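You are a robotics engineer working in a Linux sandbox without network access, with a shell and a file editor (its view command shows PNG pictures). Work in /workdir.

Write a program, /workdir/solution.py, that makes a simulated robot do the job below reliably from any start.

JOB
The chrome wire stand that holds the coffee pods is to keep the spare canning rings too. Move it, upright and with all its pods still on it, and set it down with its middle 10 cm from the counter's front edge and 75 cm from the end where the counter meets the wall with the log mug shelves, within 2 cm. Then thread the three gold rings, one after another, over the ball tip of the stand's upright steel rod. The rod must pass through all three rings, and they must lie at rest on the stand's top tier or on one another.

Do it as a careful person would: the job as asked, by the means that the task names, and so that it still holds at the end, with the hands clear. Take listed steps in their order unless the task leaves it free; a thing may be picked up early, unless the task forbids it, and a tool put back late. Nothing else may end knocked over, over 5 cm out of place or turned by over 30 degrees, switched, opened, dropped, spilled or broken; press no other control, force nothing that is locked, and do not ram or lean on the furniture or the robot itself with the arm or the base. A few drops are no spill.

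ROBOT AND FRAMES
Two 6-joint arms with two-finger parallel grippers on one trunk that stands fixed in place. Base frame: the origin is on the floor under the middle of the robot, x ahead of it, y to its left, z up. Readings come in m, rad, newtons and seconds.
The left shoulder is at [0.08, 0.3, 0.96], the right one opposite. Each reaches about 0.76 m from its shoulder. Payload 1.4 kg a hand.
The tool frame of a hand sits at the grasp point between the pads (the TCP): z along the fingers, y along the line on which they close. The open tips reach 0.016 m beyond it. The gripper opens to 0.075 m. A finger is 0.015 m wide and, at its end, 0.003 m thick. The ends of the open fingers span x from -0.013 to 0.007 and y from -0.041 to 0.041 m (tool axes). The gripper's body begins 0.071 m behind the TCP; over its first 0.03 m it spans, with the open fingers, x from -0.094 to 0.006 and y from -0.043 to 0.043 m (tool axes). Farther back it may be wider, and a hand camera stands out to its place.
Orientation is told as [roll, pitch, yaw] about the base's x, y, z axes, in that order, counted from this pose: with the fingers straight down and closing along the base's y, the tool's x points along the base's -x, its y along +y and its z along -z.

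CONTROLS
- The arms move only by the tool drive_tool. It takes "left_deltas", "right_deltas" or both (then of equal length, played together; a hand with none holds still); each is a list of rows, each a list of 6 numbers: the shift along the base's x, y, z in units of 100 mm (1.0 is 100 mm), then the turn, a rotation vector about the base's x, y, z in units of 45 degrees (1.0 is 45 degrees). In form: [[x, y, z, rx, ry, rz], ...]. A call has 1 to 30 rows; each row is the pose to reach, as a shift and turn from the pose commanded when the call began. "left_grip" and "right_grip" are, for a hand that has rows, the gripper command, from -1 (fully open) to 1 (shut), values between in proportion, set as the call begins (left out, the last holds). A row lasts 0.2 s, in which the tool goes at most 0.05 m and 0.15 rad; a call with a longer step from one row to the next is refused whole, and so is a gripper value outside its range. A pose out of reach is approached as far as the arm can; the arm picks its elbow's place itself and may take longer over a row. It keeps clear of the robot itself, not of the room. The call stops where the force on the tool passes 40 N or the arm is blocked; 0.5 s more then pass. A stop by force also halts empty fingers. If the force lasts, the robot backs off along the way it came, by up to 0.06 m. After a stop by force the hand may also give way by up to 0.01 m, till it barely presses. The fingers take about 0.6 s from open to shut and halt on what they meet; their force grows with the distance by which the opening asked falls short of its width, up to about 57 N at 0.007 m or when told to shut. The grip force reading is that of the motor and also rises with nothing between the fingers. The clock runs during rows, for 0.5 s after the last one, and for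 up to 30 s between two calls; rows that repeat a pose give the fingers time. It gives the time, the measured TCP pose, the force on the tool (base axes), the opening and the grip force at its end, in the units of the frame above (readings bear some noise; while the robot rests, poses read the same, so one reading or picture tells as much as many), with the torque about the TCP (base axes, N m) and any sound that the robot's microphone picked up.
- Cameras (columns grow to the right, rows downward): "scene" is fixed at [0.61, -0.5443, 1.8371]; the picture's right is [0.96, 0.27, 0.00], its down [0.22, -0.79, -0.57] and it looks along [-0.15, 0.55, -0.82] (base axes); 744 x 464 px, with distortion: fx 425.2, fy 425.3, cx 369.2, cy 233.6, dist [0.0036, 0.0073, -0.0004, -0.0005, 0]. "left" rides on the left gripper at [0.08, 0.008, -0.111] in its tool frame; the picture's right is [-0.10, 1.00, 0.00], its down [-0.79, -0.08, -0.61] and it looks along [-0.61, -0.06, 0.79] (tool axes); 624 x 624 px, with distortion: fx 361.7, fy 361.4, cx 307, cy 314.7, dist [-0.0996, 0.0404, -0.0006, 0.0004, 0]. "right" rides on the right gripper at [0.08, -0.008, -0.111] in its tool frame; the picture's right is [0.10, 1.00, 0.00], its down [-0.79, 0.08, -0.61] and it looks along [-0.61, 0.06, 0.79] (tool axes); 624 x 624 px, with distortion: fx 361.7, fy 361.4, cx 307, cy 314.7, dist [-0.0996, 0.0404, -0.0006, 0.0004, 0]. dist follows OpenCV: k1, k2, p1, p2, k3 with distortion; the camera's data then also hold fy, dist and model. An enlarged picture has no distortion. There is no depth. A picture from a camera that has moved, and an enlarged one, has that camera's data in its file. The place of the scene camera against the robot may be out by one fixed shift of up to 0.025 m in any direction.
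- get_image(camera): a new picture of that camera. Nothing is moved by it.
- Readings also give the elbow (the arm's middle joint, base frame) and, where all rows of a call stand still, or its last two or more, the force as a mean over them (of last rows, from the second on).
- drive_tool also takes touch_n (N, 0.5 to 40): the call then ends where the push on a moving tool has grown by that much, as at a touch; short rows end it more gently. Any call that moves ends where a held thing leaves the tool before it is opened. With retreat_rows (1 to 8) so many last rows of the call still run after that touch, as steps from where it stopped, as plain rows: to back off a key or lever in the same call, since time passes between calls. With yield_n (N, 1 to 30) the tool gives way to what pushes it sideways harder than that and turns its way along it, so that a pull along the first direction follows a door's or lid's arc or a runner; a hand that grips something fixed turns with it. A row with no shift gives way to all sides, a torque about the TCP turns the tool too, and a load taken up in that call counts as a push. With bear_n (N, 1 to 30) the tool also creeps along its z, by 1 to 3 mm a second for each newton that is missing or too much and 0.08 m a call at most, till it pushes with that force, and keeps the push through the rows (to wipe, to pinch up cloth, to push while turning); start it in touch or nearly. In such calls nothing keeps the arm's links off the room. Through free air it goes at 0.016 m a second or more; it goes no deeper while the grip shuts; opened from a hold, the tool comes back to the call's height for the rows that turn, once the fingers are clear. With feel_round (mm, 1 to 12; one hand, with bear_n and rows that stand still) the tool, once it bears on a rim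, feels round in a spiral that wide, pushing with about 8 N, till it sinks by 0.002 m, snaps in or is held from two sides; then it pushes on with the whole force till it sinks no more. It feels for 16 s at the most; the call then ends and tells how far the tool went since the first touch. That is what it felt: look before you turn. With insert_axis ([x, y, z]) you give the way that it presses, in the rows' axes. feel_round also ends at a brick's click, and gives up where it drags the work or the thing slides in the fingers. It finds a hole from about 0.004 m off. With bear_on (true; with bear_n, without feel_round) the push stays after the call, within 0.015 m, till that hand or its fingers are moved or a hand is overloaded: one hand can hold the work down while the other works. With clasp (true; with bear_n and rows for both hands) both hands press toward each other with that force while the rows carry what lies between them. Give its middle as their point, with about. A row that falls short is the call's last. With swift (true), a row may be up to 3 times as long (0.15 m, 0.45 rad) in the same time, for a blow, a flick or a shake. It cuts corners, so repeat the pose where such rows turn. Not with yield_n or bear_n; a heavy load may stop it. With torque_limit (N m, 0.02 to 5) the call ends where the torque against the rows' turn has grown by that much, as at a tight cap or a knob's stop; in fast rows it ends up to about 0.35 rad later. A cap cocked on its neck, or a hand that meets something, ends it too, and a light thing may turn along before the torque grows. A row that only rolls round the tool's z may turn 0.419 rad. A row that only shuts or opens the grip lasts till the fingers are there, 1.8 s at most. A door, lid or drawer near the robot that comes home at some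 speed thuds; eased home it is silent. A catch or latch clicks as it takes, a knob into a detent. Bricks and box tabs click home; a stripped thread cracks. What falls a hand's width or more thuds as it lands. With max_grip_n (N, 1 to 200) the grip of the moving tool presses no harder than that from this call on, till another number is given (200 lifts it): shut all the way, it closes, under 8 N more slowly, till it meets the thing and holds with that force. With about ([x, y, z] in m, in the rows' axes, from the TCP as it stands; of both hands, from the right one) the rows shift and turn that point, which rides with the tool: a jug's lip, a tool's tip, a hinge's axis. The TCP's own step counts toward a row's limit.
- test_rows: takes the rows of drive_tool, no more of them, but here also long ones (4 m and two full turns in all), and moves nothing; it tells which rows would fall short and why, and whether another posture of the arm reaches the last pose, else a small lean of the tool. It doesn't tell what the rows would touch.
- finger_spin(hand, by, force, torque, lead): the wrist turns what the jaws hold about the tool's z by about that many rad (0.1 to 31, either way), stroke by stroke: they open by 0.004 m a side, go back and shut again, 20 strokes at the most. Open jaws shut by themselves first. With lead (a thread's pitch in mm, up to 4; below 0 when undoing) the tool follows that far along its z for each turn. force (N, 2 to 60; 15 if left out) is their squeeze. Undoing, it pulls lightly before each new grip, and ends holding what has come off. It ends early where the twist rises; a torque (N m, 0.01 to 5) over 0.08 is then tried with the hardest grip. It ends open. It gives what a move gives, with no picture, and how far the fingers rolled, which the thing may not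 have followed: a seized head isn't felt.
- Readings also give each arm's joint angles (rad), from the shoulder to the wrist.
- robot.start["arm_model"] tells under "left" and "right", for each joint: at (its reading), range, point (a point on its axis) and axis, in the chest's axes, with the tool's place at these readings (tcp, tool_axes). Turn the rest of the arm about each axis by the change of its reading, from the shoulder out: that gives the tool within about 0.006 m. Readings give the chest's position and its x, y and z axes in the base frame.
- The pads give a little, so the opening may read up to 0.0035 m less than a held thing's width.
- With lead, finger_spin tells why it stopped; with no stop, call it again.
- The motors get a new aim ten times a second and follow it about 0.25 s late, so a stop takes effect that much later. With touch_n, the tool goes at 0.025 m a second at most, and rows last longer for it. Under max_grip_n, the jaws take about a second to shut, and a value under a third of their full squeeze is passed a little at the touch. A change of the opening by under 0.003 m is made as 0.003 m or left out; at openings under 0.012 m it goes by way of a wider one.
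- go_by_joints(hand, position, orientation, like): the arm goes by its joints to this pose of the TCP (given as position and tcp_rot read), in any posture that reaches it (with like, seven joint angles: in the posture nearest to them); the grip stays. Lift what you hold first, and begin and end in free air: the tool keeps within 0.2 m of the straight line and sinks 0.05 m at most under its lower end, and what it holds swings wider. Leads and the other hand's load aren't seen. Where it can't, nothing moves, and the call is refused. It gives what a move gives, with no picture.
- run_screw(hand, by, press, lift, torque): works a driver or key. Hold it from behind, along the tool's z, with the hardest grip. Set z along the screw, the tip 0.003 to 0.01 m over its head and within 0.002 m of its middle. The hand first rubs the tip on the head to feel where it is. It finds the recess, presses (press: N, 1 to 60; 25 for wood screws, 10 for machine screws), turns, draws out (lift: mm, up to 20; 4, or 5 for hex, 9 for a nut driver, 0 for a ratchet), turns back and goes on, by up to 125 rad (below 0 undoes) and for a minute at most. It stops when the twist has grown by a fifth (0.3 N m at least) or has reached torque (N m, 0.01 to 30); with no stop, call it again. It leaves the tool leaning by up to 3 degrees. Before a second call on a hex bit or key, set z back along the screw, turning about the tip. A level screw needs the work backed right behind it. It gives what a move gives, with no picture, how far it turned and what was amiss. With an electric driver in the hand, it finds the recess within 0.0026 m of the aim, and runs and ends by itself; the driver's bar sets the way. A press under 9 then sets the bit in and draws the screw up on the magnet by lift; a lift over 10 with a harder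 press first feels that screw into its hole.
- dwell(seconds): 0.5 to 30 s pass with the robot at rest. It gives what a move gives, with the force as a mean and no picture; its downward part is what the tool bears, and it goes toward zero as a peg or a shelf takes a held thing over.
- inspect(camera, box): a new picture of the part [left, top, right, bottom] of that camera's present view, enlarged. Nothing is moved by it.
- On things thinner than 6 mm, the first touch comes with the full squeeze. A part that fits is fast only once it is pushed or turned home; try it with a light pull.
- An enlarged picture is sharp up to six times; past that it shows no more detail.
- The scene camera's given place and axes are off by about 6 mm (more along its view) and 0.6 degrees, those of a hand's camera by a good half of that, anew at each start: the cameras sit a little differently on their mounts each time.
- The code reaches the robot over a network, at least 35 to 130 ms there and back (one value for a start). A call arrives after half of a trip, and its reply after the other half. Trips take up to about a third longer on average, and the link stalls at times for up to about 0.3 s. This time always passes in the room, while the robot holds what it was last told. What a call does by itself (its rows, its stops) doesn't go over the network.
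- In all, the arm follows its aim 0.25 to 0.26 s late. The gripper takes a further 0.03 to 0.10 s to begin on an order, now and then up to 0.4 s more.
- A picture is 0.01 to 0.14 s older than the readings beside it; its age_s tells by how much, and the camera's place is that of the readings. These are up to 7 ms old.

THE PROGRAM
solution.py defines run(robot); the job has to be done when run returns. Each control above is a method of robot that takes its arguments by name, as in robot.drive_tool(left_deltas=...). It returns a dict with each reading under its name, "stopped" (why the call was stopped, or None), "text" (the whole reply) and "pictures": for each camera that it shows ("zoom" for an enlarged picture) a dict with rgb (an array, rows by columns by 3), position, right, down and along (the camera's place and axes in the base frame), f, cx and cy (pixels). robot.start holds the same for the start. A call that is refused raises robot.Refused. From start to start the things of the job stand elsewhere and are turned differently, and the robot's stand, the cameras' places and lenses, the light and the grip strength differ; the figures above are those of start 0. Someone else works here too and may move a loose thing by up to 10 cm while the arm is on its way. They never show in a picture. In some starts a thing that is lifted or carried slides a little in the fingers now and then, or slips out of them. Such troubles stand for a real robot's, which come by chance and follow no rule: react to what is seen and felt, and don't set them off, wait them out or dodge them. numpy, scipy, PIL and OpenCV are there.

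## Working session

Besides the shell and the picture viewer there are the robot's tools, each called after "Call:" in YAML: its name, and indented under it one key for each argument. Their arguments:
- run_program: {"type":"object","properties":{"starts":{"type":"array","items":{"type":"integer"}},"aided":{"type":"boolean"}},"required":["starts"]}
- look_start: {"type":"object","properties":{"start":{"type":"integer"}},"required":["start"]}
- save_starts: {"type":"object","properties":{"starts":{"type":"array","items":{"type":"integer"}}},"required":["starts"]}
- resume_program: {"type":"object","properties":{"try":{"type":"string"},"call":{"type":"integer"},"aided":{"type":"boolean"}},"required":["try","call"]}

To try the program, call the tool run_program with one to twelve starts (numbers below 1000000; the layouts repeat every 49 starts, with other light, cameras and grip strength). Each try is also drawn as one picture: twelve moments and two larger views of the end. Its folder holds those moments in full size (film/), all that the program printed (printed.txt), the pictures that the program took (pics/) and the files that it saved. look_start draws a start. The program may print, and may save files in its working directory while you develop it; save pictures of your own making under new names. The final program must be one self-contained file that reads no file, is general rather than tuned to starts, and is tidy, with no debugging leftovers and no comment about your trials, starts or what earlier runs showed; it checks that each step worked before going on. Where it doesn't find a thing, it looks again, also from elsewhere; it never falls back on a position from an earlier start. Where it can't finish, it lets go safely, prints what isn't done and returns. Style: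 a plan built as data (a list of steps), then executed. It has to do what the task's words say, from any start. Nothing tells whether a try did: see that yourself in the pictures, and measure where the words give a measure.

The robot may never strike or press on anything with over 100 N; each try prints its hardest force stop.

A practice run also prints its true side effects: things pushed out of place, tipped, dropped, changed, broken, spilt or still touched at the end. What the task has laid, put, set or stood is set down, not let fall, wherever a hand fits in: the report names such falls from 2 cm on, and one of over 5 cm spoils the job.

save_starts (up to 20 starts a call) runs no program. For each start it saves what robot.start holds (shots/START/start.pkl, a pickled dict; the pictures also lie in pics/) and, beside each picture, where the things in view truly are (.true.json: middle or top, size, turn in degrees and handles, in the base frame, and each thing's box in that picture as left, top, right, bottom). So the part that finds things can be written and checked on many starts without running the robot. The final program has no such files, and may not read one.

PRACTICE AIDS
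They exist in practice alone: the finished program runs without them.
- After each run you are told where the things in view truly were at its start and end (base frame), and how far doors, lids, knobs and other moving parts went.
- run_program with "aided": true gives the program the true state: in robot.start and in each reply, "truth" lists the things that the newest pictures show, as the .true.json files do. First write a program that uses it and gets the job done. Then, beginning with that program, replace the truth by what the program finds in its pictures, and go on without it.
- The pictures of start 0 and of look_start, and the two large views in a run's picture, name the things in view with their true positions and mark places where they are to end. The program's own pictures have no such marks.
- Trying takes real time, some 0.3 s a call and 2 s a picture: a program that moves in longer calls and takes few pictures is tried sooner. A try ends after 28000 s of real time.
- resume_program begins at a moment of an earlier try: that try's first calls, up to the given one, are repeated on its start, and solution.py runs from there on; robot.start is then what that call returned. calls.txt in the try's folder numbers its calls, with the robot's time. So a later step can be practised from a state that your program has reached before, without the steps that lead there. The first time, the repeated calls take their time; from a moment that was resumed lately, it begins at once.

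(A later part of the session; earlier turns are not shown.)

View /workdir/runs/046_start918/film.png

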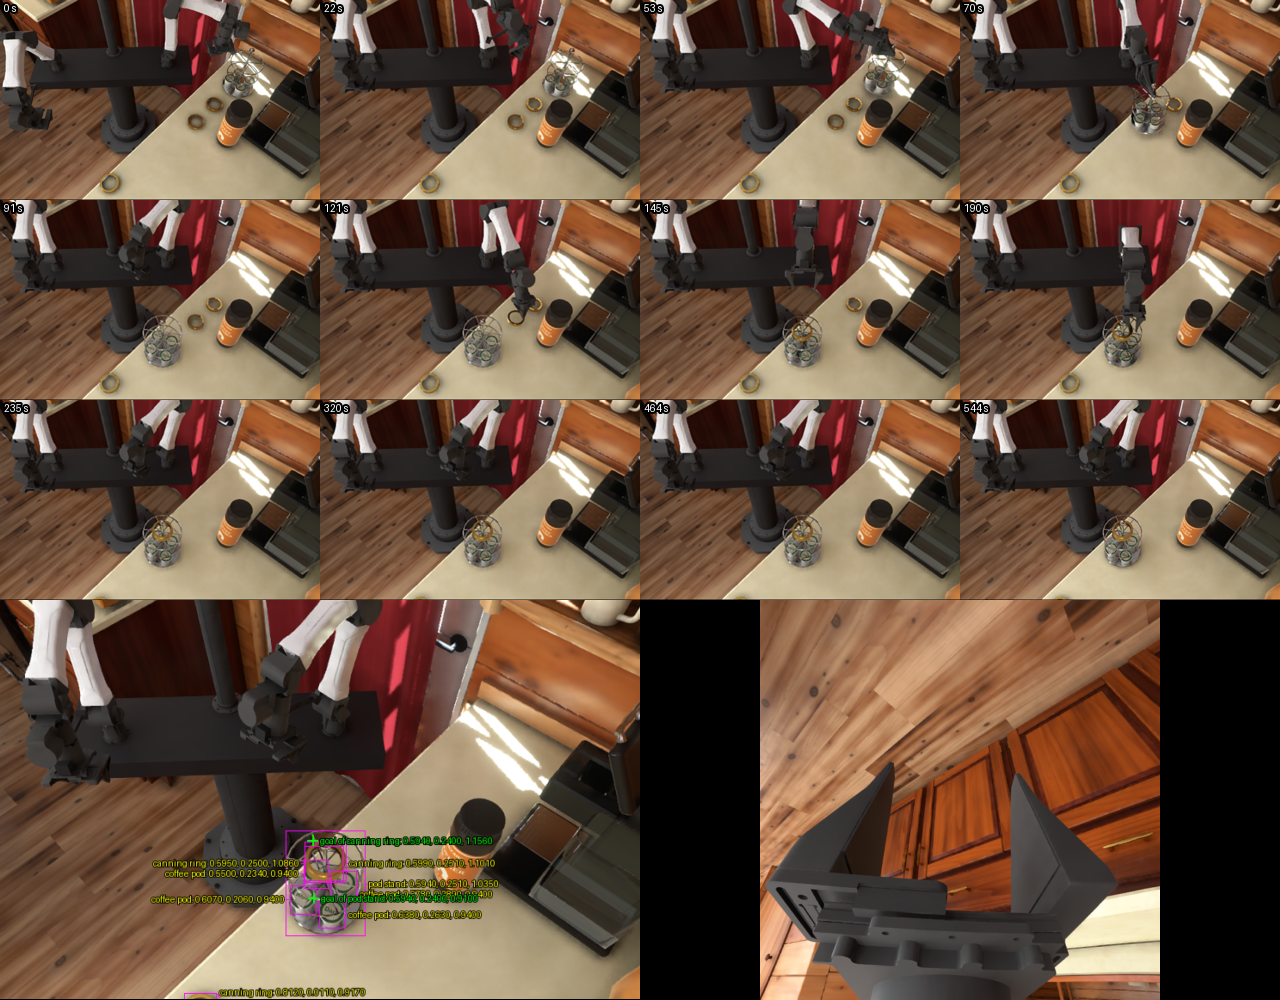

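View /workdir/runs/046_start869/film.png

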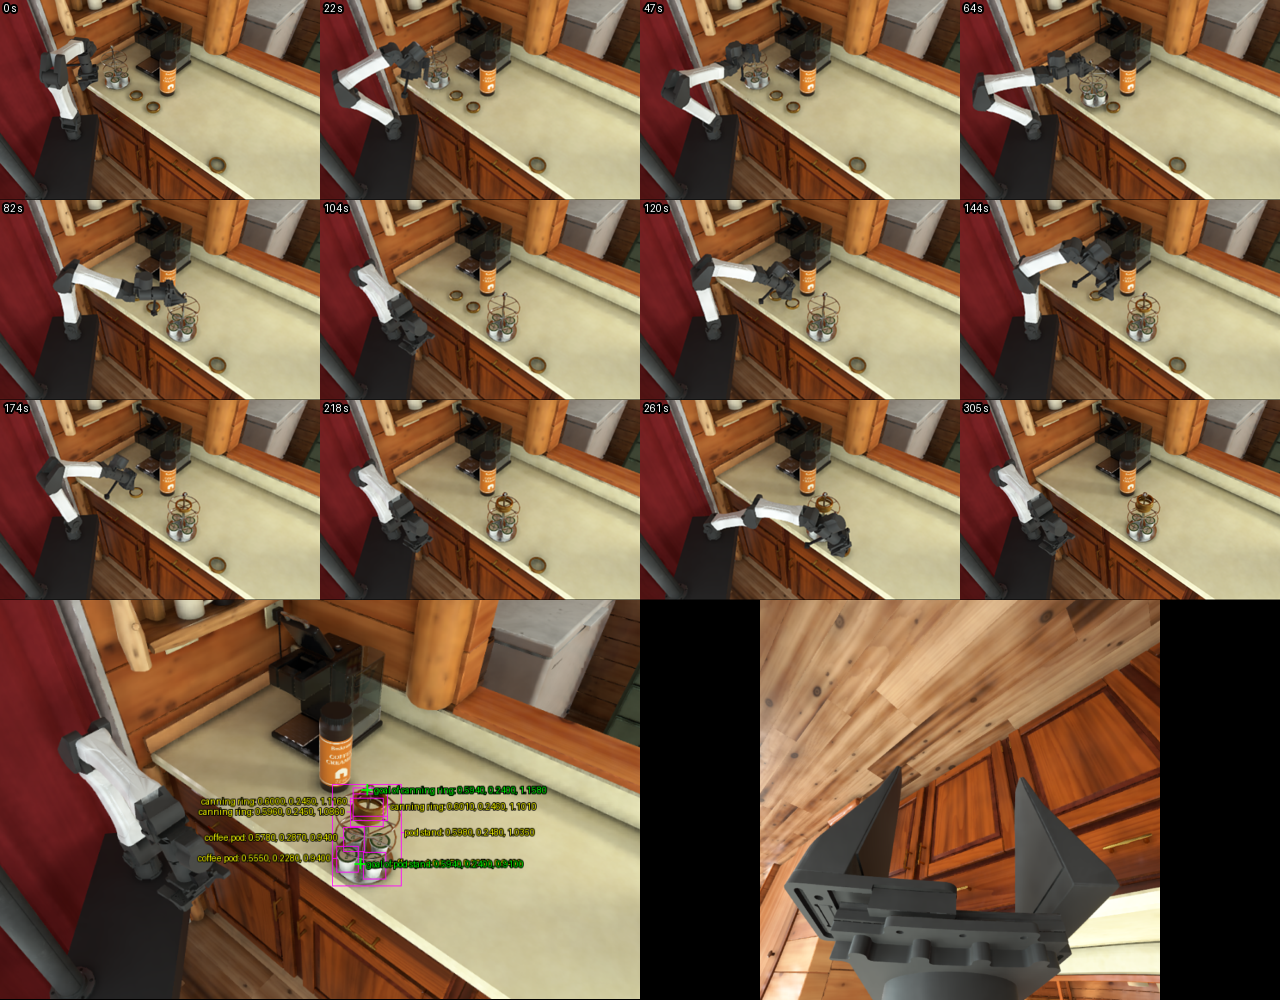

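```bash
cd /workdir; md5sum solution.py; sed -n 420,900p solution.py
```

```text
9ac9430852f8a8dbc893823f2075605c  solution.py
# A nearly straight or fast elbow leaves the hand far from where it is read. So the elbow keeps
# at least this bend (rad), and the bend changes by no more than this share in a row.
LEAST_BEND, BEND_PACE = 0.31, 0.15
ROW_STEP, LOADED_STEP = (0.045, 0.135), (0.033, 0.08)   # the longest shift and the widest turn (rad)

# Spheres (x, y, z, radius) in the tool frame that cover the hand, its camera and one finger.
HAND_SPHERES = np.array(
    [[x, y, -0.086, 0.028] for x in (-0.018, -0.07) for y in (-0.026, 0.026)]
    + [[-0.044, 0, -0.125, 0.034], [-0.044, 0, -0.166, 0.036], [-0.095, 0, -0.166, 0.044],
       [-0.044, 0, -0.205, 0.036], [0.08, 0, -0.113, 0.014], [0.035, 0, -0.117, 0.01]])
FINGER_SPHERES = np.array([[-0.003, 0.001, 0.006, 0.009], [-0.009, 0.004, -0.02, 0.014],
                           [-0.008, 0.011, -0.056, 0.018], [-0.044, 0.011, -0.052, 0.018],
                           [-0.08, 0.011, -0.06, 0.018]])
NO_SPHERES = np.zeros((0, 4))

# Where a point that rides with the hand is to be, how the hand is to lean there,
# and how much further it may tilt up in order to reach.
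Spot = namedtuple("Spot", "point tilt yaw leeway", defaults=[50])


def hand_axes(tilt, yaw):
    return Rotation.from_euler("xyz", [0, -tilt, yaw], degrees=True).as_matrix() @ FINGERS_DOWN


def moved(spot, shift):
    return spot._replace(point=spot.point + shift)


def between(a, b, count):
    """So many evenly spaced spots from just after a up to b."""
    return [Spot(*(u + share * (v - u) for u, v in zip(a, b))) for share in np.arange(1, count + 1) / count]


class Arm:
    """Kinematics of one arm, and moves that allow for its friction and sag.

    The readings come from the motors; skew and shift tell how the hand truly lies against them.
    """

    def __init__(self, robot, side):
        self.robot, self.side = robot, side
        model = robot.start["arm_model"][side]
        chest = np.array(robot.start["chest position"])
        joints = [i for i, (low, high) in enumerate(model["range"]) if high > low]
        self.model_q = np.array(model["at"])[joints]
        self.limits = (np.array(model["range"])[joints] + [0.05, -0.05]).T
        self.limits[0, ELBOW] = ELBOW_STRAIGHT + LEAST_BEND
        self.pivots = np.array(model["point"])[joints] + chest
        self.hinges = unit(np.array(model["axis"])[joints])
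        self.model_tcp = np.array(model["tcp"]) + chest
        self.model_axes = Rotation.from_matrix(np.transpose(model["tool_axes"])).as_matrix()
        self.q = self.model_q
        self.read(robot.start)
        self.aim = (self.tcp, self.axes)
        self.load, self.skew, self.shift = 0.0, LEVEL, ZERO
        self.facing = 0.0   # the yaw at which it rests
        self.camera = Camera(robot, side, self)

    def update(self, tcp, axes):
        self.tcp, self.axes = tcp, axes
        self.q, _ = self.solve(tcp, axes, self.q)

    def read(self, reply):
        self.gap, self.posture = reply[self.side + "_finger_gap"], reply[self.side + "_joint angles"]
        turned = Rotation.from_euler("xyz", reply[self.side + "_tcp_rot"]).as_matrix()
        self.update(np.array(reply[self.side + "_position"]), turned @ FINGERS_DOWN)

    def command(self, tcp, axes):
        """Command a nearby pose outright. False if the robot stopped on the way."""
        turned = Rotation.from_matrix(axes @ FINGERS_DOWN.T).as_euler("xyz")
        reply = self.robot.go_by_joints(hand=self.side, position=tcp.tolist(), orientation=turned.tolist(),
                                        like=list(self.posture))
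        self.read(reply)
        self.aim = (self.tcp, self.axes) if reply["stopped"] else (tcp, axes)
        return not reply["stopped"]

    def anchor(self):
        """Command the present pose, so that the rows count from a pose that is known."""
        self.command(self.tcp, self.axes)
        self.load = 0.0

    @property
    def base(self):
        return self.pivots[0] + self.shift

    @property
    def home(self):
        return Spot(at_height(self.base + 0.2 * heading(self.facing), 0.93), 15, self.facing)

    @property
    def is_home(self):
        return np.linalg.norm(self.spot().point - self.home.point) < 0.04

    @property
    def ready(self):
        return Spot(at_height(self.base + 0.24 * heading(self.facing), 1.02), 25, self.facing)

    @property
    def true_axes(self):
        return self.axes @ self.skew

    def spot(self, rider=ZERO):
        """Where the hand is now; rider is the point meant, in the tool frame."""
        axes = self.true_axes
        tilt, yaw = np.degrees(np.arctan2([-axes[2, 0], -axes[0, 1]], [-axes[2, 2], axes[1, 1]]))
        return Spot(self.tcp + self.shift + axes @ rider, tilt, yaw)

    def into_hand(self, thing):
        """A sighting in the tool frame."""
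        return thing._replace(place=(thing.place - self.spot().point) @ self.true_axes,
                              axes=self.true_axes.T @ thing.axes)

    def out_of_hand(self, thing):
        return thing._replace(place=self.spot(thing.place).point, axes=self.true_axes @ thing.axes)

    def align(self, seen_up, true_up):
        """Put the skew right, given that a direction which seemed to be seen_up is true_up."""
        self.skew = self.axes.T @ turn(np.cross(seen_up, true_up)) @ self.true_axes

    def bearing(self, point):
        return float(np.degrees(np.arctan2(point[1] - self.base[1], point[0] - self.base[0])))

    def forward(self, q):
        """TCP, tool axes, joint places and Jacobian at the joint angles q."""
        rotation, shift, places, hinges = LEVEL, ZERO, [], []
        steps = turn(self.hinges * (q - self.model_q)[:, None])
        for pivot, hinge, step in zip(self.pivots, self.hinges, steps):
            places.append(rotation @ pivot + shift)
            hinges.append(rotation @ hinge)
            rotation = rotation @ step
            shift = places[-1] - rotation @ pivot
        tcp = rotation @ self.model_tcp + shift
        jacobian = np.hstack([np.cross(hinges, tcp - places), hinges]).T
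        return tcp, rotation @ self.model_axes, np.array(places), jacobian

    def solve(self, tcp, axes, q):
        """Joint angles near q for a pose, and whether the arm reaches it with some room to spare."""
        for _ in range(12):
            now, now_axes, _, jacobian = self.forward(q)
            miss = np.r_[tcp - now, rotvec_of(axes @ now_axes.T)]
            if np.abs(miss).max() < 1e-4:
                return q, bool(np.all(q > self.limits[0]) and np.all(q < self.limits[1]))
            step = np.linalg.solve(jacobian.T @ jacobian + 1e-7 * np.eye(6), jacobian.T @ miss)
            q = q + step / max(1.0, np.abs(step).max() / 0.5)
            q[ELBOW] = max(q[ELBOW], ELBOW_STRAIGHT + 0.03)
        return q, False

    def reach(self, spot, rider, q):
        """Joint angles for a spot, tilting the hand up just as far as needed, or None."""
        def tilted(tilt):
            axes = hand_axes(tilt, spot.yaw)
            return self.solve(spot.point - self.shift - axes @ rider, axes @ self.skew.T, q)

        for tilt in np.arange(spot.tilt, min(spot.tilt + spot.leeway, 105) + 0.1, 2.0):
            found, reached = tilted(tilt)
            if reached:
                break
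        else:
            return None
        for less in (1, 0.5, 0.25, 0.125) if tilt > spot.tilt else ():
            nearer, reached = tilted(tilt - less)
            if reached:
                tilt, found = tilt - less, nearer
        return found

    def route(self, spots, rider=ZERO, stride=0.03):
        """Joint angles along straight lines, bent round the base, from the first spot through the others, or None."""
        path, q = [], self.q
        for a, b in zip(spots, spots[1:]):
            swing = np.hypot(b.tilt - a.tilt, b.yaw - a.yaw)
            count = int(max(np.linalg.norm(b.point - a.point) / stride, swing / (180 * stride))) + 1
            for spot in between(a, b, count):
                outwards = max(TUCKED - apart(spot.point, self.base), 0) * heading(self.bearing(spot.point))
                q = self.reach(moved(spot, outwards), rider, q)
                if q is None:
                    return None
                path.append(q)
        return path

    def spheres(self, path, gap, cargo):
        """For each pose of a path, spheres that cover the hand, its fingers, its cargo and the forearm."""
        finger = FINGER_SPHERES + [0, gap / 2, 0, 0]
        hand = np.vstack([HAND_SPHERES, finger, finger * [1, -1, 1, 1], cargo])
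        cover = []
        for q in path:
            tcp, axes, places, _ = self.forward(q)
            forearm = np.c_[np.linspace(places[2], places[3], 6), np.full(6, 0.045)]
            cover.append(np.vstack([np.c_[tcp + hand[:, :3] @ (axes @ self.skew).T, hand[:, 3]], forearm]))
        return np.array(cover) + np.r_[self.shift, 0]

    def give(self, q):
        """How far each joint gives way to each newton that hangs from the hand."""
        return self.forward(q)[3][2] / JOINT_STIFFNESS

    def weigh(self, height, rider):
        """The load that would explain by how much a point that rides with the hand misses a height."""
        sag_per_newton = self.give(self.q) @ self.forward(self.q)[3][2]
        return self.load + 0.7 * (height - self.spot(rider).point[2]) / sag_per_newton

    def play(self, aims, **options):
        """Command a list of poses. False if the robot stopped on the way."""
        for first in range(0, len(aims), 30):
            part = aims[first:first + 30]
            rows = [np.r_[(tcp - self.aim[0]) / 0.1, rotvec_of(axes @ self.aim[1].T) / (np.pi / 4)]
                    for tcp, axes in part]
            reply = self.robot.drive_tool(**{self.side + "_deltas": np.array(rows).tolist()}, **options)
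            self.read(reply)
            self.aim = part[-1]
            if reply["stopped"] or "out of reach" in reply["text"]:
                return False
        return True

    def follow(self, path, load, extra=0.0):
        """Drive along a path of joint angles while the load changes over to the one given.

        drive_tool takes an arm that sags under a load for a blocked one, so a load goes in short steps by the joints.
        """
        path = np.array([self.q, *path])
        paces = np.abs(np.diff(np.log(path[:, ELBOW] - ELBOW_STRAIGHT))) / BEND_PACE
        path = [q for a, b, pace in zip(path, path[1:], paces) for q in np.linspace(a, b, 2 + int(pace))[1:]]
        aims, before, way = [self.aim], self.q, np.zeros(6)
        longest, widest = LOADED_STEP if load else ROW_STEP
        for q, weight in zip(path, np.linspace(self.load, load, len(path) + 1)[1:]):
            way, before = np.clip(way + (q - before) / 0.003, -1, 1), q
            tcp, axes = self.forward(q + JOINT_LAG * way + weight * self.give(q) + extra)[:2]
            last_tcp, last_axes = aims[-1]
            shift, swing = tcp - last_tcp, rotvec_of(axes @ last_axes.T)
            count = int(max(np.linalg.norm(shift) / longest, np.linalg.norm(swing) / widest)) + 1
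            aims += [(last_tcp + share * shift, turn(share * swing) @ last_axes)
                     for share in np.arange(1, count + 1) / count]
        self.load = load
        arrived = all(self.command(*aim) for aim in aims[1:]) if load else self.play(aims[1:] + aims[-1:])
        if not arrived:
            self.anchor()
        return arrived

    def try_go(self, *spots, rider=ZERO, stride=0.03, within=None, load=None):
        """Move through the spots; with within, correct until that near the last one. False if stopped."""
        load = self.load if load is None else load
        path = self.route([self.spot(rider), *spots], rider, stride)
        if path is None:
            raise Trouble(f"the {self.side} hand cannot reach {np.round(spots[-1].point, 2)}")
        if not self.follow(path, load):
            return False
        extra, last_miss = 0.0, 0.0
        for _ in range(2 if within else 0):
            if np.linalg.norm(self.spot(rider).point - spots[-1].point) < within:
                break
            miss = np.clip(path[-1] - self.q, -0.03, 0.03)
            extra = np.where(miss * last_miss < 0, 0.0, extra + 0.4 * miss)
            last_miss = miss
            if not self.follow(path[-1:], load, extra):
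                return False
        return True

    def go(self, *spots, **options):
        if not self.try_go(*spots, **options):
            raise Trouble(f"the {self.side} arm was stopped on its way")

    def set_gap(self, gap):
        if not self.play([self.aim] * 3, **{self.side + "_grip": 1 - 2 * gap / FULL_GAP}):
            self.anchor()


# ---------------------------------------------------------------------------- room

# Boxes of fixed furniture: from and to which depth behind the counter's front edge,
# distance from the wall and height over the counter.
FIXTURES = np.array([
    [[-0.2, -1, -1], [1, 0.02, 2]],           # wall and trim
    [[-1, -1, -1], [-0.08, 0.1, 2]],          # curtain
    [[0, -1, 0.36], [1, 0.14, 2]],            # mug shelves
    [[-0.02, 0.09, 0.33], [0.04, 0.15, 2]],   # their post
    [[0.31, 0.18, 0], [1, 0.42, 0.4]],        # coffee machine
])
MARGIN, LEAST_MARGIN = 0.025, 0.004


def outside(excess):
    """Signed distance from a box or can, given by how much a point exceeds each of its extents."""
    return np.linalg.norm(np.maximum(excess, 0), axis=-1) + np.minimum(excess.max(-1), 0)


def ring_of_spheres(radius, z, size):
    return np.c_[circle(radius, z, 16)[:, :3], np.full(16, size)]


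def as_cargo(spheres, held):
    """Spheres that cover a thing, in the tool frame of the hand that holds it."""
    return np.c_[held.place + spheres[:, :3] @ held.axes.T, spheres[:, 3]]


RING_SPHERES = ring_of_spheres(RING_RADIUS - 0.007, 0, 0.008)
STAND_SPHERES = np.vstack([ring_of_spheres(BASE_RADIUS - 0.004, z, 0.005) for z in (0.005, *HOOP_HEIGHTS)])


class Room:
    """What has been seen of the counter and the things on it."""

    def __init__(self):
        self.yaw = 0.0   # of the way straight across the counter, from front to back
        self.corner, self.corner_score = None, 0.0
        self.stand, self.canister, self.rings = None, None, []
        self.threaded, self.top_ring = 0, ZERO   # how many rings are on the rod, and the top one's place on the stand

    @property
    def axes(self):
        return np.c_[heading(self.yaw), heading(self.yaw - 90), UP]

    def ahead(self, across, along):
        """The place on the counter that is so far from the robot, across the counter and along it towards the wall."""
        return self.axes @ [across, -along, COUNTER_Z]

    def on_counter(self, depth, from_wall):
        return self.corner + self.axes @ [depth, from_wall, 0]

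    def measures(self, points):
        """Depth behind the front edge, distance from the wall and height over the counter."""
        return (points - self.corner) @ self.axes

    @property
    def goal(self):
        """Midway between the places that the slab's face and the drawer handles give as the front edge."""
        return self.on_counter(FROM_EDGE - HANDLES_PROUD / 2, FROM_WALL)

    def clearance(self, spheres, without=None):
        """For each pose, how far its spheres keep from all but the thing named. Fingers may touch the counter."""
        points = spheres[..., :3]
        local = self.measures(points)
        gaps = [outside(np.maximum(low - local, local - high)) for low, high in FIXTURES]
        over_counter = outside(np.stack([-local[..., 0], local[..., 2]], -1))
        gaps.append(np.where(np.arange(spheres.shape[1]) < len(HAND_SPHERES), over_counter, np.inf))
        cans = [(self.stand, BASE_RADIUS, TIER_HEIGHT), (self.stand, BALL_RADIUS, BALL_HEIGHT + BALL_RADIUS),
                (self.canister, CANISTER_RADIUS, CANISTER_HEIGHT),
                *((ring, RING_RADIUS, RING_HEIGHT / 2) for ring in self.rings)]
        for thing, radius, height in cans:
            if thing is not None and thing is not without:
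                x, y, z = np.moveaxis(points - thing.place, -1, 0)
                gaps.append(outside(np.stack([np.hypot(x, y) - radius, z - height], -1)))
        return (np.min(gaps, axis=0) - spheres[..., 3]).min(-1)

    def risk(self, arm, spots, gap, without=None, held=None, cover=NO_SPHERES):
        """0 for a way with room to spare, more for a tight one, infinite if it is blocked or out of reach."""
        path = arm.route(spots, held.place if held else ZERO)
        if path is None:
            return np.inf
        room = self.clearance(arm.spheres(path, gap, as_cargo(cover, held) if held else cover), without)
        if room.min() < min(LEAST_MARGIN, room[0] - 0.003):
            return np.inf
        tight = np.maximum(1 - room / MARGIN, 0) ** 2
        return float(tight.max() + tight.mean())


def safest(options, risk, good_enough=0.05):
    """The option of least risk, the earlier ones being preferred, and its risk; None if all are barred."""
    best, least = None, np.inf
    for number, option in enumerate(options):
        if least < good_enough + 0.01 * number:
            break
        value = risk(option) + 0.01 * number
        if value < least:
            best, least = option, value
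    return best, least


# ---------------------------------------------------------------------------- grasps

GRIP_HEIGHTS = (0.197, 0.204, BALL_HEIGHT, BALL_HEIGHT)   # on the stand, by the number of rings on its rod
STAND_LIFT, STAND_WEIGHT = 0.030, 4.8
RING_GAP, RING_TILT, RING_LIFT = 0.04, 45, 0.032
EASY_REACH, FLAT_TILTS = 0.63, (53, 61, 69)   # a ring beyond easy reach takes a flatter hand
OVER_BALL = BALL_HEIGHT + BALL_RADIUS + 0.034
ON_ROD = 0.034   # a ring whose middle is nearer to the rod than this lies round it
STAND_MATCH, TIP_MATCH, RING_MATCH, HELD_MATCH = 0.34, 0.4, 0.48, 0.38

StandGrasp = namedtuple("StandGrasp", "arm tilt yaw height", defaults=[GRIP_HEIGHTS[0]])
RingGrasp = namedtuple("RingGrasp", "arm side yaw tilt")   # side: +1 pinches the ring's left wall, -1 its right one
Attempt = namedtuple("Attempt", "grasp place")


def at_rod(stand, grasp, back):
    """The level hand, this far short of its grip on the rod. From afar it looks down on the stand."""
    grip = stand.place + grasp.height * stand.axes[:, 2] - back * heading(grasp.yaw)
    return Spot(grip, 45, grasp.yaw) if back > 0.15 else Spot(grip, grasp.tilt, grasp.yaw, 2)


def at_wall_of(ring, grasp, above):
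    """The hand this far above the pinch on a ring's wall, where the fingertips all but touch the counter."""
    ahead = 0.0002 * (grasp.tilt - RING_TILT) - 0.008
    shift = grasp.side * 0.0335 * heading(grasp.yaw + 90) + ahead * heading(grasp.yaw) + (0.0065 + above) * UP
    return Spot(ring.place + shift, grasp.tilt, grasp.yaw, 8 + 100 * above)


def hover_at(ring, grasp, above):
    """Where the hand looks at a ring from. A flat hand's camera would miss it, so that stays back and steep."""
    flatter = grasp.tilt - RING_TILT
    spot = at_wall_of(ring, grasp, above + 0.001 * flatter)
    return moved(spot, -0.004 * flatter * heading(grasp.yaw))._replace(tilt=RING_TILT)


def way_to_ring(ring, grasp):
    hover = hover_at(ring, grasp, 0.04)
    gate = Spot(hover.point + 0.05 * UP - 0.12 * heading(grasp.yaw), RING_TILT - 10, grasp.yaw)
    return [grasp.arm.ready, gate, hover]


def way_down(ring, grasp, more_leeway=0):
    spots = at_wall_of(ring, grasp, 0.025), at_wall_of(ring, grasp, 0)
    return [spot._replace(leeway=spot.leeway + more_leeway) for spot in spots]


def in_hand_at(spot, thing):
    """How a thing would lie in a hand that takes it at a spot."""
    axes = hand_axes(spot.tilt, spot.yaw)
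    return thing._replace(place=(thing.place - spot.point) @ axes, axes=axes.T @ thing.axes)


def upright(place):
    return Sighting(place, LEVEL, 1.0)


def lean_of(thing, against=upright(ZERO)):
    return float(np.degrees(np.arccos(min(thing.axes[:, 2] @ against.axes[:, 2], 1.0))))


def is_clear_ring(view, seen):
    return seen.score > RING_MATCH and ring_evidence(view, seen.place[None])[0] > 0.57


def is_pinched(held):
    """Whether a ring, given in the tool frame, has its wall between the fingertips."""
    x, y, z = held.place @ held.axes
    return np.hypot(np.hypot(x, y) - RING_RADIUS + RING_WALL / 2, z) < 0.017


def rested(thing, eye, z, middle):
    """A thing seen from afar, slid along the line of sight to the height z if it seems to stand flat there."""
    if lean_of(thing) > 4 or abs(thing.place[2] - z) > 0.012:
        return thing
    sight = thing.place + middle * UP - eye
    return thing._replace(place=thing.place + sight * (z - thing.place[2]) / sight[2], axes=LEVEL)


# ---------------------------------------------------------------------------- job

class Job:
    """The actions of the plan and their checks."""

    def __init__(self, robot):
        self.arms = Arm(robot, "left"), Arm(robot, "right")
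        self.scene = Camera(robot, "scene")
        self.room = Room()
        self.drawn_back = self.counter_seen = self.levelled = self.lined_up = self.surveyed = self.stack_seen = False
        self.usual_shift = ZERO   # between the arms' readings and the scene camera
        self.held = {}   # arm: the thing in its hand, in the tool frame
        self.pods = 0    # the most that have shown on the stand since it was last set down
        self.aimed_at = ZERO   # where the stand was last to be set down
        self.attempts = []   # the grasps tried since a thing was last brought to its place, and where

    def nearest_arm(self, place):
        return min(self.arms, key=lambda arm: apart(arm.base, place))

    @property
    def threading_arm(self):
        return self.nearest_arm(self.room.goal)

    # Finding things.

    def search(self, find):
        """Let find use the scene camera, then the hands' cameras from several places, until it succeeds."""
        if find(self.scene):
            return True
        for arm in self.arms:
            inward = -35 * np.sign(arm.base[1])
            lookouts = [Spot(at_height(arm.base + 0.25 * heading(swing), 1.12), 20, self.room.yaw + swing)
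                        for swing in (inward, 0)]
            arm.go(arm.ready)
            found = any(arm.try_go(spot) and (find(self.scene) or find(arm.camera)) for spot in lookouts)
            arm.go(arm.ready, arm.home)
            if found:
                return True
```

```bash
cd /workdir; sed -n 900,1250p solution.py
```

```text
                return True
        return False

    def find_counter(self):
        """Tell roughly which way the counter runs. An arm that is turned towards it rests the other way."""
        def find(camera):
            view = camera.look()
            edge = max((find_front_edge(view, yaw, 0.003) for yaw in range(-60, 61, 15)), key=lambda edge: edge.score)
            if edge.score > 1.2 * FRONT_MATCH:
                self.room.yaw, self.counter_seen = edge.yaw, True
            return self.counter_seen

        self.search(find)
        for arm in self.arms:
            arm.facing = -self.room.yaw if self.room.yaw * arm.base[1] > 0 else 0.0

    def see_stand(self, camera):
        """The stand as a camera sees it: near its last place, or else anywhere along the counter."""
        areas = [(self.room.ahead(0.65, along), 0.2) for along in (0.45, 0.15, -0.15, -0.45)]
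        lean = 0.06 if camera.arm else 0.02
        if self.room.stand:
            areas.insert(0, (self.room.stand.place, 0.05))
        for middle, spread in areas:
            view = camera.look(middle + 0.125 * UP, spread + 0.1)
            seen = locate(view, stand_outline, middle, np.array([spread, spread, 0.02]), lean)
            if seen.score < STAND_MATCH:
                seen = locate(view, stand_outline, middle, np.array([spread, spread, 0.02]), 0.2)
            if seen.score > 0.8 * STAND_MATCH and spread > 0.1:
                view = camera.look(seen.place + 0.125 * UP, 0.15)
                seen = locate(view, stand_outline, seen.place, np.full(3, 0.015), 0.03, seen.axes)
            if seen.score > STAND_MATCH:
                return seen, view
        return None, None

    def see_rings(self, camera, whole):
        found = []
        for place in ring_candidates(whole, self.room.yaw):
            view = camera.look(place, 0.07)
            seen = locate(view, ring_outline, place, np.array([0.025, 0.025, 0.025]), 0.06 if camera.arm else 0.02)
            if is_clear_ring(view, seen) and all(apart(seen.place, other.place) > 0.04 for other in found):
                found.append(seen)
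            if len(found) == RING_COUNT:
                break
        return found

    def find_stand(self):
        def find(camera):
            seen, view = self.see_stand(camera)
            if seen:
                self.room.stand = rested(seen, view.eye, COUNTER_Z, 0.125)
                self.pods = max(self.pods, count_pods(view, seen))
            return seen is not None

        if not self.search(find):
            raise Trouble("the stand is nowhere to be seen")
        return self.room.stand

    def look_at_pods(self):
        def find(camera):
            seen, view = self.see_stand(camera)
            self.pods = max(self.pods, count_pods(view, seen) if seen else 0)
            return self.pods >= POD_COUNT

        self.search(find)

    def stand_has_moved(self):
        """Whether the scene camera shows the stand away from its last place; the new place is noted."""
        last = self.room.stand.place
        view = self.scene.look(last + 0.125 * UP, 0.23)
        if match(view, stand_outline, last) > STAND_MATCH:
            return False
        seen = locate(view, stand_outline, last, np.array([0.12, 0.12, 0.01]), 0.02)
        if seen.score < STAND_MATCH or apart(seen.place, last) < 0.015:
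            return False
        self.room.stand = rested(seen, view.eye, COUNTER_Z, 0.125)
        return True

    def survey(self):
        """Look anew where the stand, the canister and the loose rings are."""
        room = self.room
        room.rings = []

        def find(camera):
            whole = camera.look()
            if camera is self.scene:
                seen = locate(whole, canister_outline, room.ahead(0.7, 0.05), np.array([0.2, 0.25, 0.005]))
                room.canister = seen if seen.score > 0.55 else room.canister
            for seen in self.see_rings(camera, whole):
                ring = rested(seen, whole.eye, COUNTER_Z + RING_HEIGHT / 2, 0)
                if all(apart(ring.place, other.place) > 0.05 for other in room.rings):
                    room.rings.append(ring)
            return len(room.rings) + room.threaded >= RING_COUNT

        self.find_stand()
        self.search(find)
        self.stack_seen &= len(room.rings) + room.threaded == RING_COUNT
        self.surveyed = True

    def level_scene_camera(self):
        """Tell the counter's plane by the seeming sizes of the things on it."""
        stand, _ = self.see_stand(self.scene)
        things = [(ring, COUNTER_Z + RING_HEIGHT / 2) for ring in self.see_rings(self.scene, self.scene.look())]
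        things += [(stand, COUNTER_Z)] * (2 if stand else 0)
        if not things:
            raise Trouble("the scene camera shows neither the stand nor a ring")
        self.scene.level(*zip(*things))
        self.room.stand, self.levelled = stand, True

    def see_corner(self, camera):
        """Measure where the front edge meets the wall, and keep the best measurement. A hand's is only a rough one."""
        room, whole = self.room, camera.look()
        edge = find_front_edge(self.scene.look() if camera.arm else whole, room.yaw)
        if edge.score < FRONT_MATCH and camera.arm:
            edge = find_front_edge(whole, room.yaw)
        if edge.score < FRONT_MATCH:
            return False
        inward, along = heading(edge.yaw), heading(edge.yaw - 90)
        near = edge.distance * inward - 0.55 * along + COUNTER_Z * UP
        view = camera.look(near + 0.13 * inward, 0.2)
        corner, score = find_wall(view, counter_colour(whole, edge.yaw), near, along)
        score *= 0.05 if camera.arm else 1
        if score > room.corner_score:
            room.yaw, room.corner, room.corner_score = edge.yaw, corner, score
        return self.knows_corner()

    def find_corner(self):
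        self.search(self.see_corner)

    def knows_corner(self):
        return self.room.corner is not None

    def sight(self, arm, outline, thing, size, spread, lean):
        """A thing at rest as a hand sees it. Its known height and lean tell how the hand truly lies."""
        is_ring = outline is ring_outline
        middle = thing.place if is_ring else thing.place + 0.125 * UP
        view = arm.camera.look(middle, size + spread)
        spreads = np.array([spread, spread, min(0.7 * spread, 0.03)])
        for widen in (1, 1.6):
            seen = locate(view, outline, thing.place, widen * spreads, widen * lean, thing.axes)
            if is_clear_ring(view, seen) if is_ring else seen.score > STAND_MATCH:
                break
        else:
            raise Trouble(f"the {arm.side} hand does not see the thing where it was")
        if lean_of(seen, thing) > 14.5 or abs(seen.place - thing.place)[2] > max(spread, 0.05):
            raise Trouble(f"the thing before the {arm.side} hand does not lie as it did")
        seen_in_hand = arm.into_hand(seen)
        arm.align(seen.axes[:, 2], thing.axes[:, 2])
        arm.shift = arm.shift + (thing.place - arm.out_of_hand(seen_in_hand).place) * UP
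        return thing._replace(place=arm.out_of_hand(seen_in_hand).place, score=seen.score)

    def orient(self, arm, size, spread, lean):
        """Let a hand tell from the stand how it lies against the room."""
        seen = self.sight(arm, stand_outline, self.room.stand, size, spread, lean)
        arm.shift = arm.shift + self.room.stand.place - seen.place

    def orient_by_ball(self, arm):
        """The same from close over the stand. The ball mirrors its surroundings, so only its direction counts."""
        foot = self.room.stand.place
        view = arm.camera.look(foot + (BALL_HEIGHT - 0.015) * UP, 0.05)
        seen = locate(view, tip_outline, foot, np.array([0.024, 0.022, 0.018]))
        expected, found = (place + BALL_HEIGHT * UP - view.eye for place in (foot, seen.place))
        miss = expected - unit(found) * np.linalg.norm(expected)
        if seen.score < TIP_MATCH or np.linalg.norm(miss) > 0.028:
            raise Trouble("the ball is not where it was")
        arm.shift = arm.shift + miss

    def line_up(self):
        """Bring the arms into line with the scene camera, by a hand's look at the stand."""
        stand = self.find_stand()
        arm = self.nearest_arm(stand.place)
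        arm.go(arm.ready, at_rod(stand, StandGrasp(arm, 45, arm.bearing(stand.place) + 15), 0.22))
        by_hand = self.sight(arm, stand_outline, stand, 0.13, 0.08, 0.1)
        by_scene, view = self.see_stand(self.scene)
        self.room.stand = rested(by_scene, view.eye, COUNTER_Z, 0.125) if by_scene else stand
        if apart(self.room.stand.place, by_hand.place) > 0.06:
            raise Trouble("the cameras disagree on where the stand is")
        self.usual_shift = arm.shift + self.room.stand.place - by_hand.place
        for each in self.arms:
            each.shift = self.usual_shift
        self.lined_up = True
        self.withdraw(arm)

    # Getting out of the way.

    def draw_back(self):
        for arm in self.arms:
            now = arm.spot()
            arm.go(moved(now, max(0.97 - now.point[2], 0) * UP - 0.05 * heading(arm.bearing(now.point))), arm.home)
            arm.anchor()
        self.drawn_back = self.hands_clear()

    def hands_clear(self):
        return not self.held and all(arm.is_home for arm in self.arms)

    def withdraw(self, arm):
        """Take an empty hand home, backwards or over whatever is in the way."""
        now = arm.spot()
        if arm.is_home:
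            return
        back = -np.clip(apart(now.point, arm.base) - 0.3, 0, 0.14) * heading(now.yaw)
        rises = (0, 0.03, 0.1, 0.2) if arm.gap > 0.06 else (0.035, 0.1, 0.2)   # half-open fingers may be astride a ring
        ways = [[moved(now, rise * UP), moved(now, rise * UP + back), arm.ready, arm.home] for rise in rises]
        way = self.knows_corner() and safest(ways, lambda way: self.room.risk(arm, [now, *way], arm.gap))[0]
        arm.go(*(way or ways[0]), load=0)
        arm.anchor()

    def let_go(self):
        """Set down whatever a hand still holds, take both hands home, and forget how they seemed to lie."""
        for arm in self.arms:
            outline, held = self.held.get(arm, (None, None))
            if outline is stand_outline and arm.gap > 0.002:
                self.lower_stand(arm, held, at_height(arm.spot(held.place).point, COUNTER_Z))
                self.release_stand(arm)
            elif self.lined_up and not arm.is_home:
                self.stand_has_moved()
                if outline is ring_outline and arm.gap > 0.002:
                    self.put_ring_aside(arm, held)
            self.held.pop(arm, None)
            self.withdraw(arm)
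            arm.skew, arm.shift = LEVEL, self.usual_shift
        self.stack_seen = False

    def failures(self, grasp, thing):
        """Added risk for a hand, and more for a grasp, that has already failed on a thing where it is now."""
        return sum(0.3 + 0.6 * (tried[:2] == grasp[:2] and abs(tried.yaw - grasp.yaw) < 6)
                   for tried, place in self.attempts if tried.arm is grasp.arm and apart(place, thing.place) < 0.02)

    # Moving the stand.

    def way_with_stand(self, grasp, held, target, lean=1):
        """The safest way for the stand's foot, just over the counter, and its risk. It may lean so far to get there."""
        room, arm, start = self.room, grasp.arm, self.room.stand.place
        here, there = room.measures(start)[1], room.measures(target)[1]
        lead = np.clip(there - here, -0.2, 0.2) / 2

        def way(lane, first):
            places = [room.on_counter(lane, here + first), room.on_counter(lane, there - lead), target]
            return [Spot(at_height(place, COUNTER_Z + STAND_LIFT), grasp.tilt, arm.bearing(place) + 5, lean + 2)
                    for place in places]

        lifted = Spot(at_height(start, COUNTER_Z + STAND_LIFT), grasp.tilt, grasp.yaw, lean + 2)
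        ways = [way(lane, first) for lane in (0.085, 0.06, 0.13) for first in (lead, lead / 3)]
        if arm.reach(ways[0][-1]._replace(leeway=lean), held.place, arm.q) is None:
            return None, np.inf
        return safest(ways, lambda way: room.risk(arm, [lifted, *way], 0.008, room.stand, held, STAND_SPHERES), 0.6)

    def stand_targets(self):
        """The goal, and then free places on the way from which the other hand can take the stand on."""
        room = self.room
        stages = [room.on_counter(depth, FROM_WALL - short)
                  for depth in (0.09, 0.13, 0.065) for short in (0.05, 0.035, 0.08, 0.12, 0.16, 0.2, 0.25, 0.3, 0.02)]
        return [room.goal, *(place for place in stages
                             if self.is_free(place, BASE_RADIUS) and apart(place, room.stand.place) > 0.03)]

    def plan_stand(self):
        """The safest grasp that takes the stand to the best target that can be reached, or None."""
        room, stand = self.room, self.room.stand
        arms = sorted(self.arms, key=lambda arm: apart(arm.base, stand.place))
        grasps = [StandGrasp(arm, tilt, arm.bearing(stand.place) + swing, GRIP_HEIGHTS[room.threaded])
                  for arm in arms for tilt in (85, 90) for swing in (10, 20, 0, 30, -10)]

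        @cache
        def pick_risk(grasp):
            way = [grasp.arm.ready, *(at_rod(stand, grasp, back) for back in (0.2, 0.12, 0))]
            return self.failures(grasp, stand) + room.risk(grasp.arm, way, FULL_GAP, stand)

        def risk(grasp, target):
            if pick_risk(grasp) == np.inf:
                return np.inf
            held = in_hand_at(at_rod(stand, grasp, 0), stand)
            return pick_risk(grasp) + self.way_with_stand(grasp, held, target)[1]

        plans = (safest(grasps, lambda grasp: risk(grasp, target), 0.7)[0] for target in self.stand_targets())
        return next((grasp for grasp in plans if grasp), None)

    def take_stand(self, grasp):
        """Close in on the rod, looking at each stage, and shut the fingers on it."""
        arm, room = grasp.arm, self.room
        tolerance = 0.06 if self.failures(grasp, room.stand) else 0.04
        self.attempts.append(Attempt(grasp, room.stand.place))
        arm.set_gap(FULL_GAP)
        arm.go(arm.ready, at_rod(room.stand, grasp, 0.2))
        for back in (0.12, 0.06, 0, 0, 0):
            before, spread = room.stand, 0.04 if back > 0.05 else 0.025
            room.stand = self.sight(arm, stand_outline, before, 0.13, spread, 3 * spread)
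            if apart(room.stand.place, before.place) > (tolerance if back > 0.05 else spread):
                raise Trouble("the stand has been moved")
            spot = at_rod(room.stand, grasp, back)
            if np.linalg.norm(spot.point - arm.spot().point) < 0.004:
                break
            arm.go(spot, stride=0.03 if back else 0.015, within=0.01 if back else 0.003)
        held = arm.into_hand(room.stand)
        arm.set_gap(0)
        if not 0.004 < arm.gap < (0.012 if grasp.height < BALL_HEIGHT else 0.026):
            arm.set_gap(FULL_GAP)
            raise Trouble("the fingers did not close on the rod")
        held = held._replace(place=held.place - [0, (held.place + grasp.height * held.axes[:, 2])[1], 0])
        self.held[arm] = (stand_outline, held)
        return held

    def see_held_stand(self, arm):
        """Check that the stand still hangs in the hand, and tell how. The hand's skew takes up its lean."""
        held = self.held[arm][1]
        if arm.gap < 0.004:
            raise Trouble("the stand has slipped out of the fingers")
        guess = arm.out_of_hand(held)
        for camera in (self.scene, arm.camera):
            view = camera.look(guess.place + 0.125 * UP, 0.17)
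            for lean in (0.04, 0.2):
                seen = locate(view, stand_outline, guess.place, np.full(3, 0.02 + 0.1 * lean), lean, guess.axes)
                if seen.score > STAND_MATCH:
                    arm.align(guess.axes[:, 2], seen.axes[:, 2])
                    self.held[arm] = (stand_outline, arm.into_hand(seen))
                    return self.held[arm][1]
        raise Trouble("the stand is not to be seen in the hand")

    def lower_stand(self, arm, held, place):
        """Bring the stand's foot to the counter, then let the counter take its weight."""
        for height, stride, load in ((0.003, 0.01, arm.load), (-0.005, 0.0015, 0)):
            spot = arm.spot(held.place)._replace(point=place + height * UP)
            arm.try_go(spot, rider=held.place, stride=stride, load=load)

    def release_stand(self, arm):
        foot = arm.spot(self.held[arm][1].place).point
        if foot[2] > COUNTER_Z + 0.012:
            raise Trouble("the stand does not come down on the counter")
        arm.set_gap(FULL_GAP)
        del self.held[arm]
        self.room.stand, self.pods = upright(at_height(foot, COUNTER_Z)), 0

    def carry_stand(self, grasp, spots):
        """Lift the stand and carry it through the spots, looking every so often whether it has slid or leans."""
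        arm = grasp.arm
        foot, height = self.held[arm][1].place, COUNTER_Z + STAND_LIFT
        now = arm.spot(foot)
        lifted = now._replace(point=at_height(now.point, height))
        arm.go(lifted, rider=foot, stride=0.008, load=STAND_WEIGHT)
        for _ in range(2):
            if arm.gap > 0.004 and arm.spot(foot).point[2] < height - STAND_LIFT / 2:
                arm.go(lifted, rider=foot, load=arm.weigh(height, foot))
        legs = zip([lifted._replace(tilt=grasp.tilt), *spots], spots)
        for spot in (spot for a, b in legs for spot in between(a, b, 1 + int(apart(a.point, b.point) / 0.13))):
            if apart(arm.spot(foot).point, spot.point) > 0.02:
                load = arm.weigh(height, foot)
                foot = self.see_held_stand(arm).place
                now = arm.spot(foot)
                level = Spot(at_height(now.point, height), spot.tilt, now.yaw)
                arm.go(level, spot._replace(leeway=10), rider=foot, stride=0.028, load=load)

    def place_stand(self, grasp, target):
        """Set the held stand down on the target, lifting it again if it lands askew."""
```

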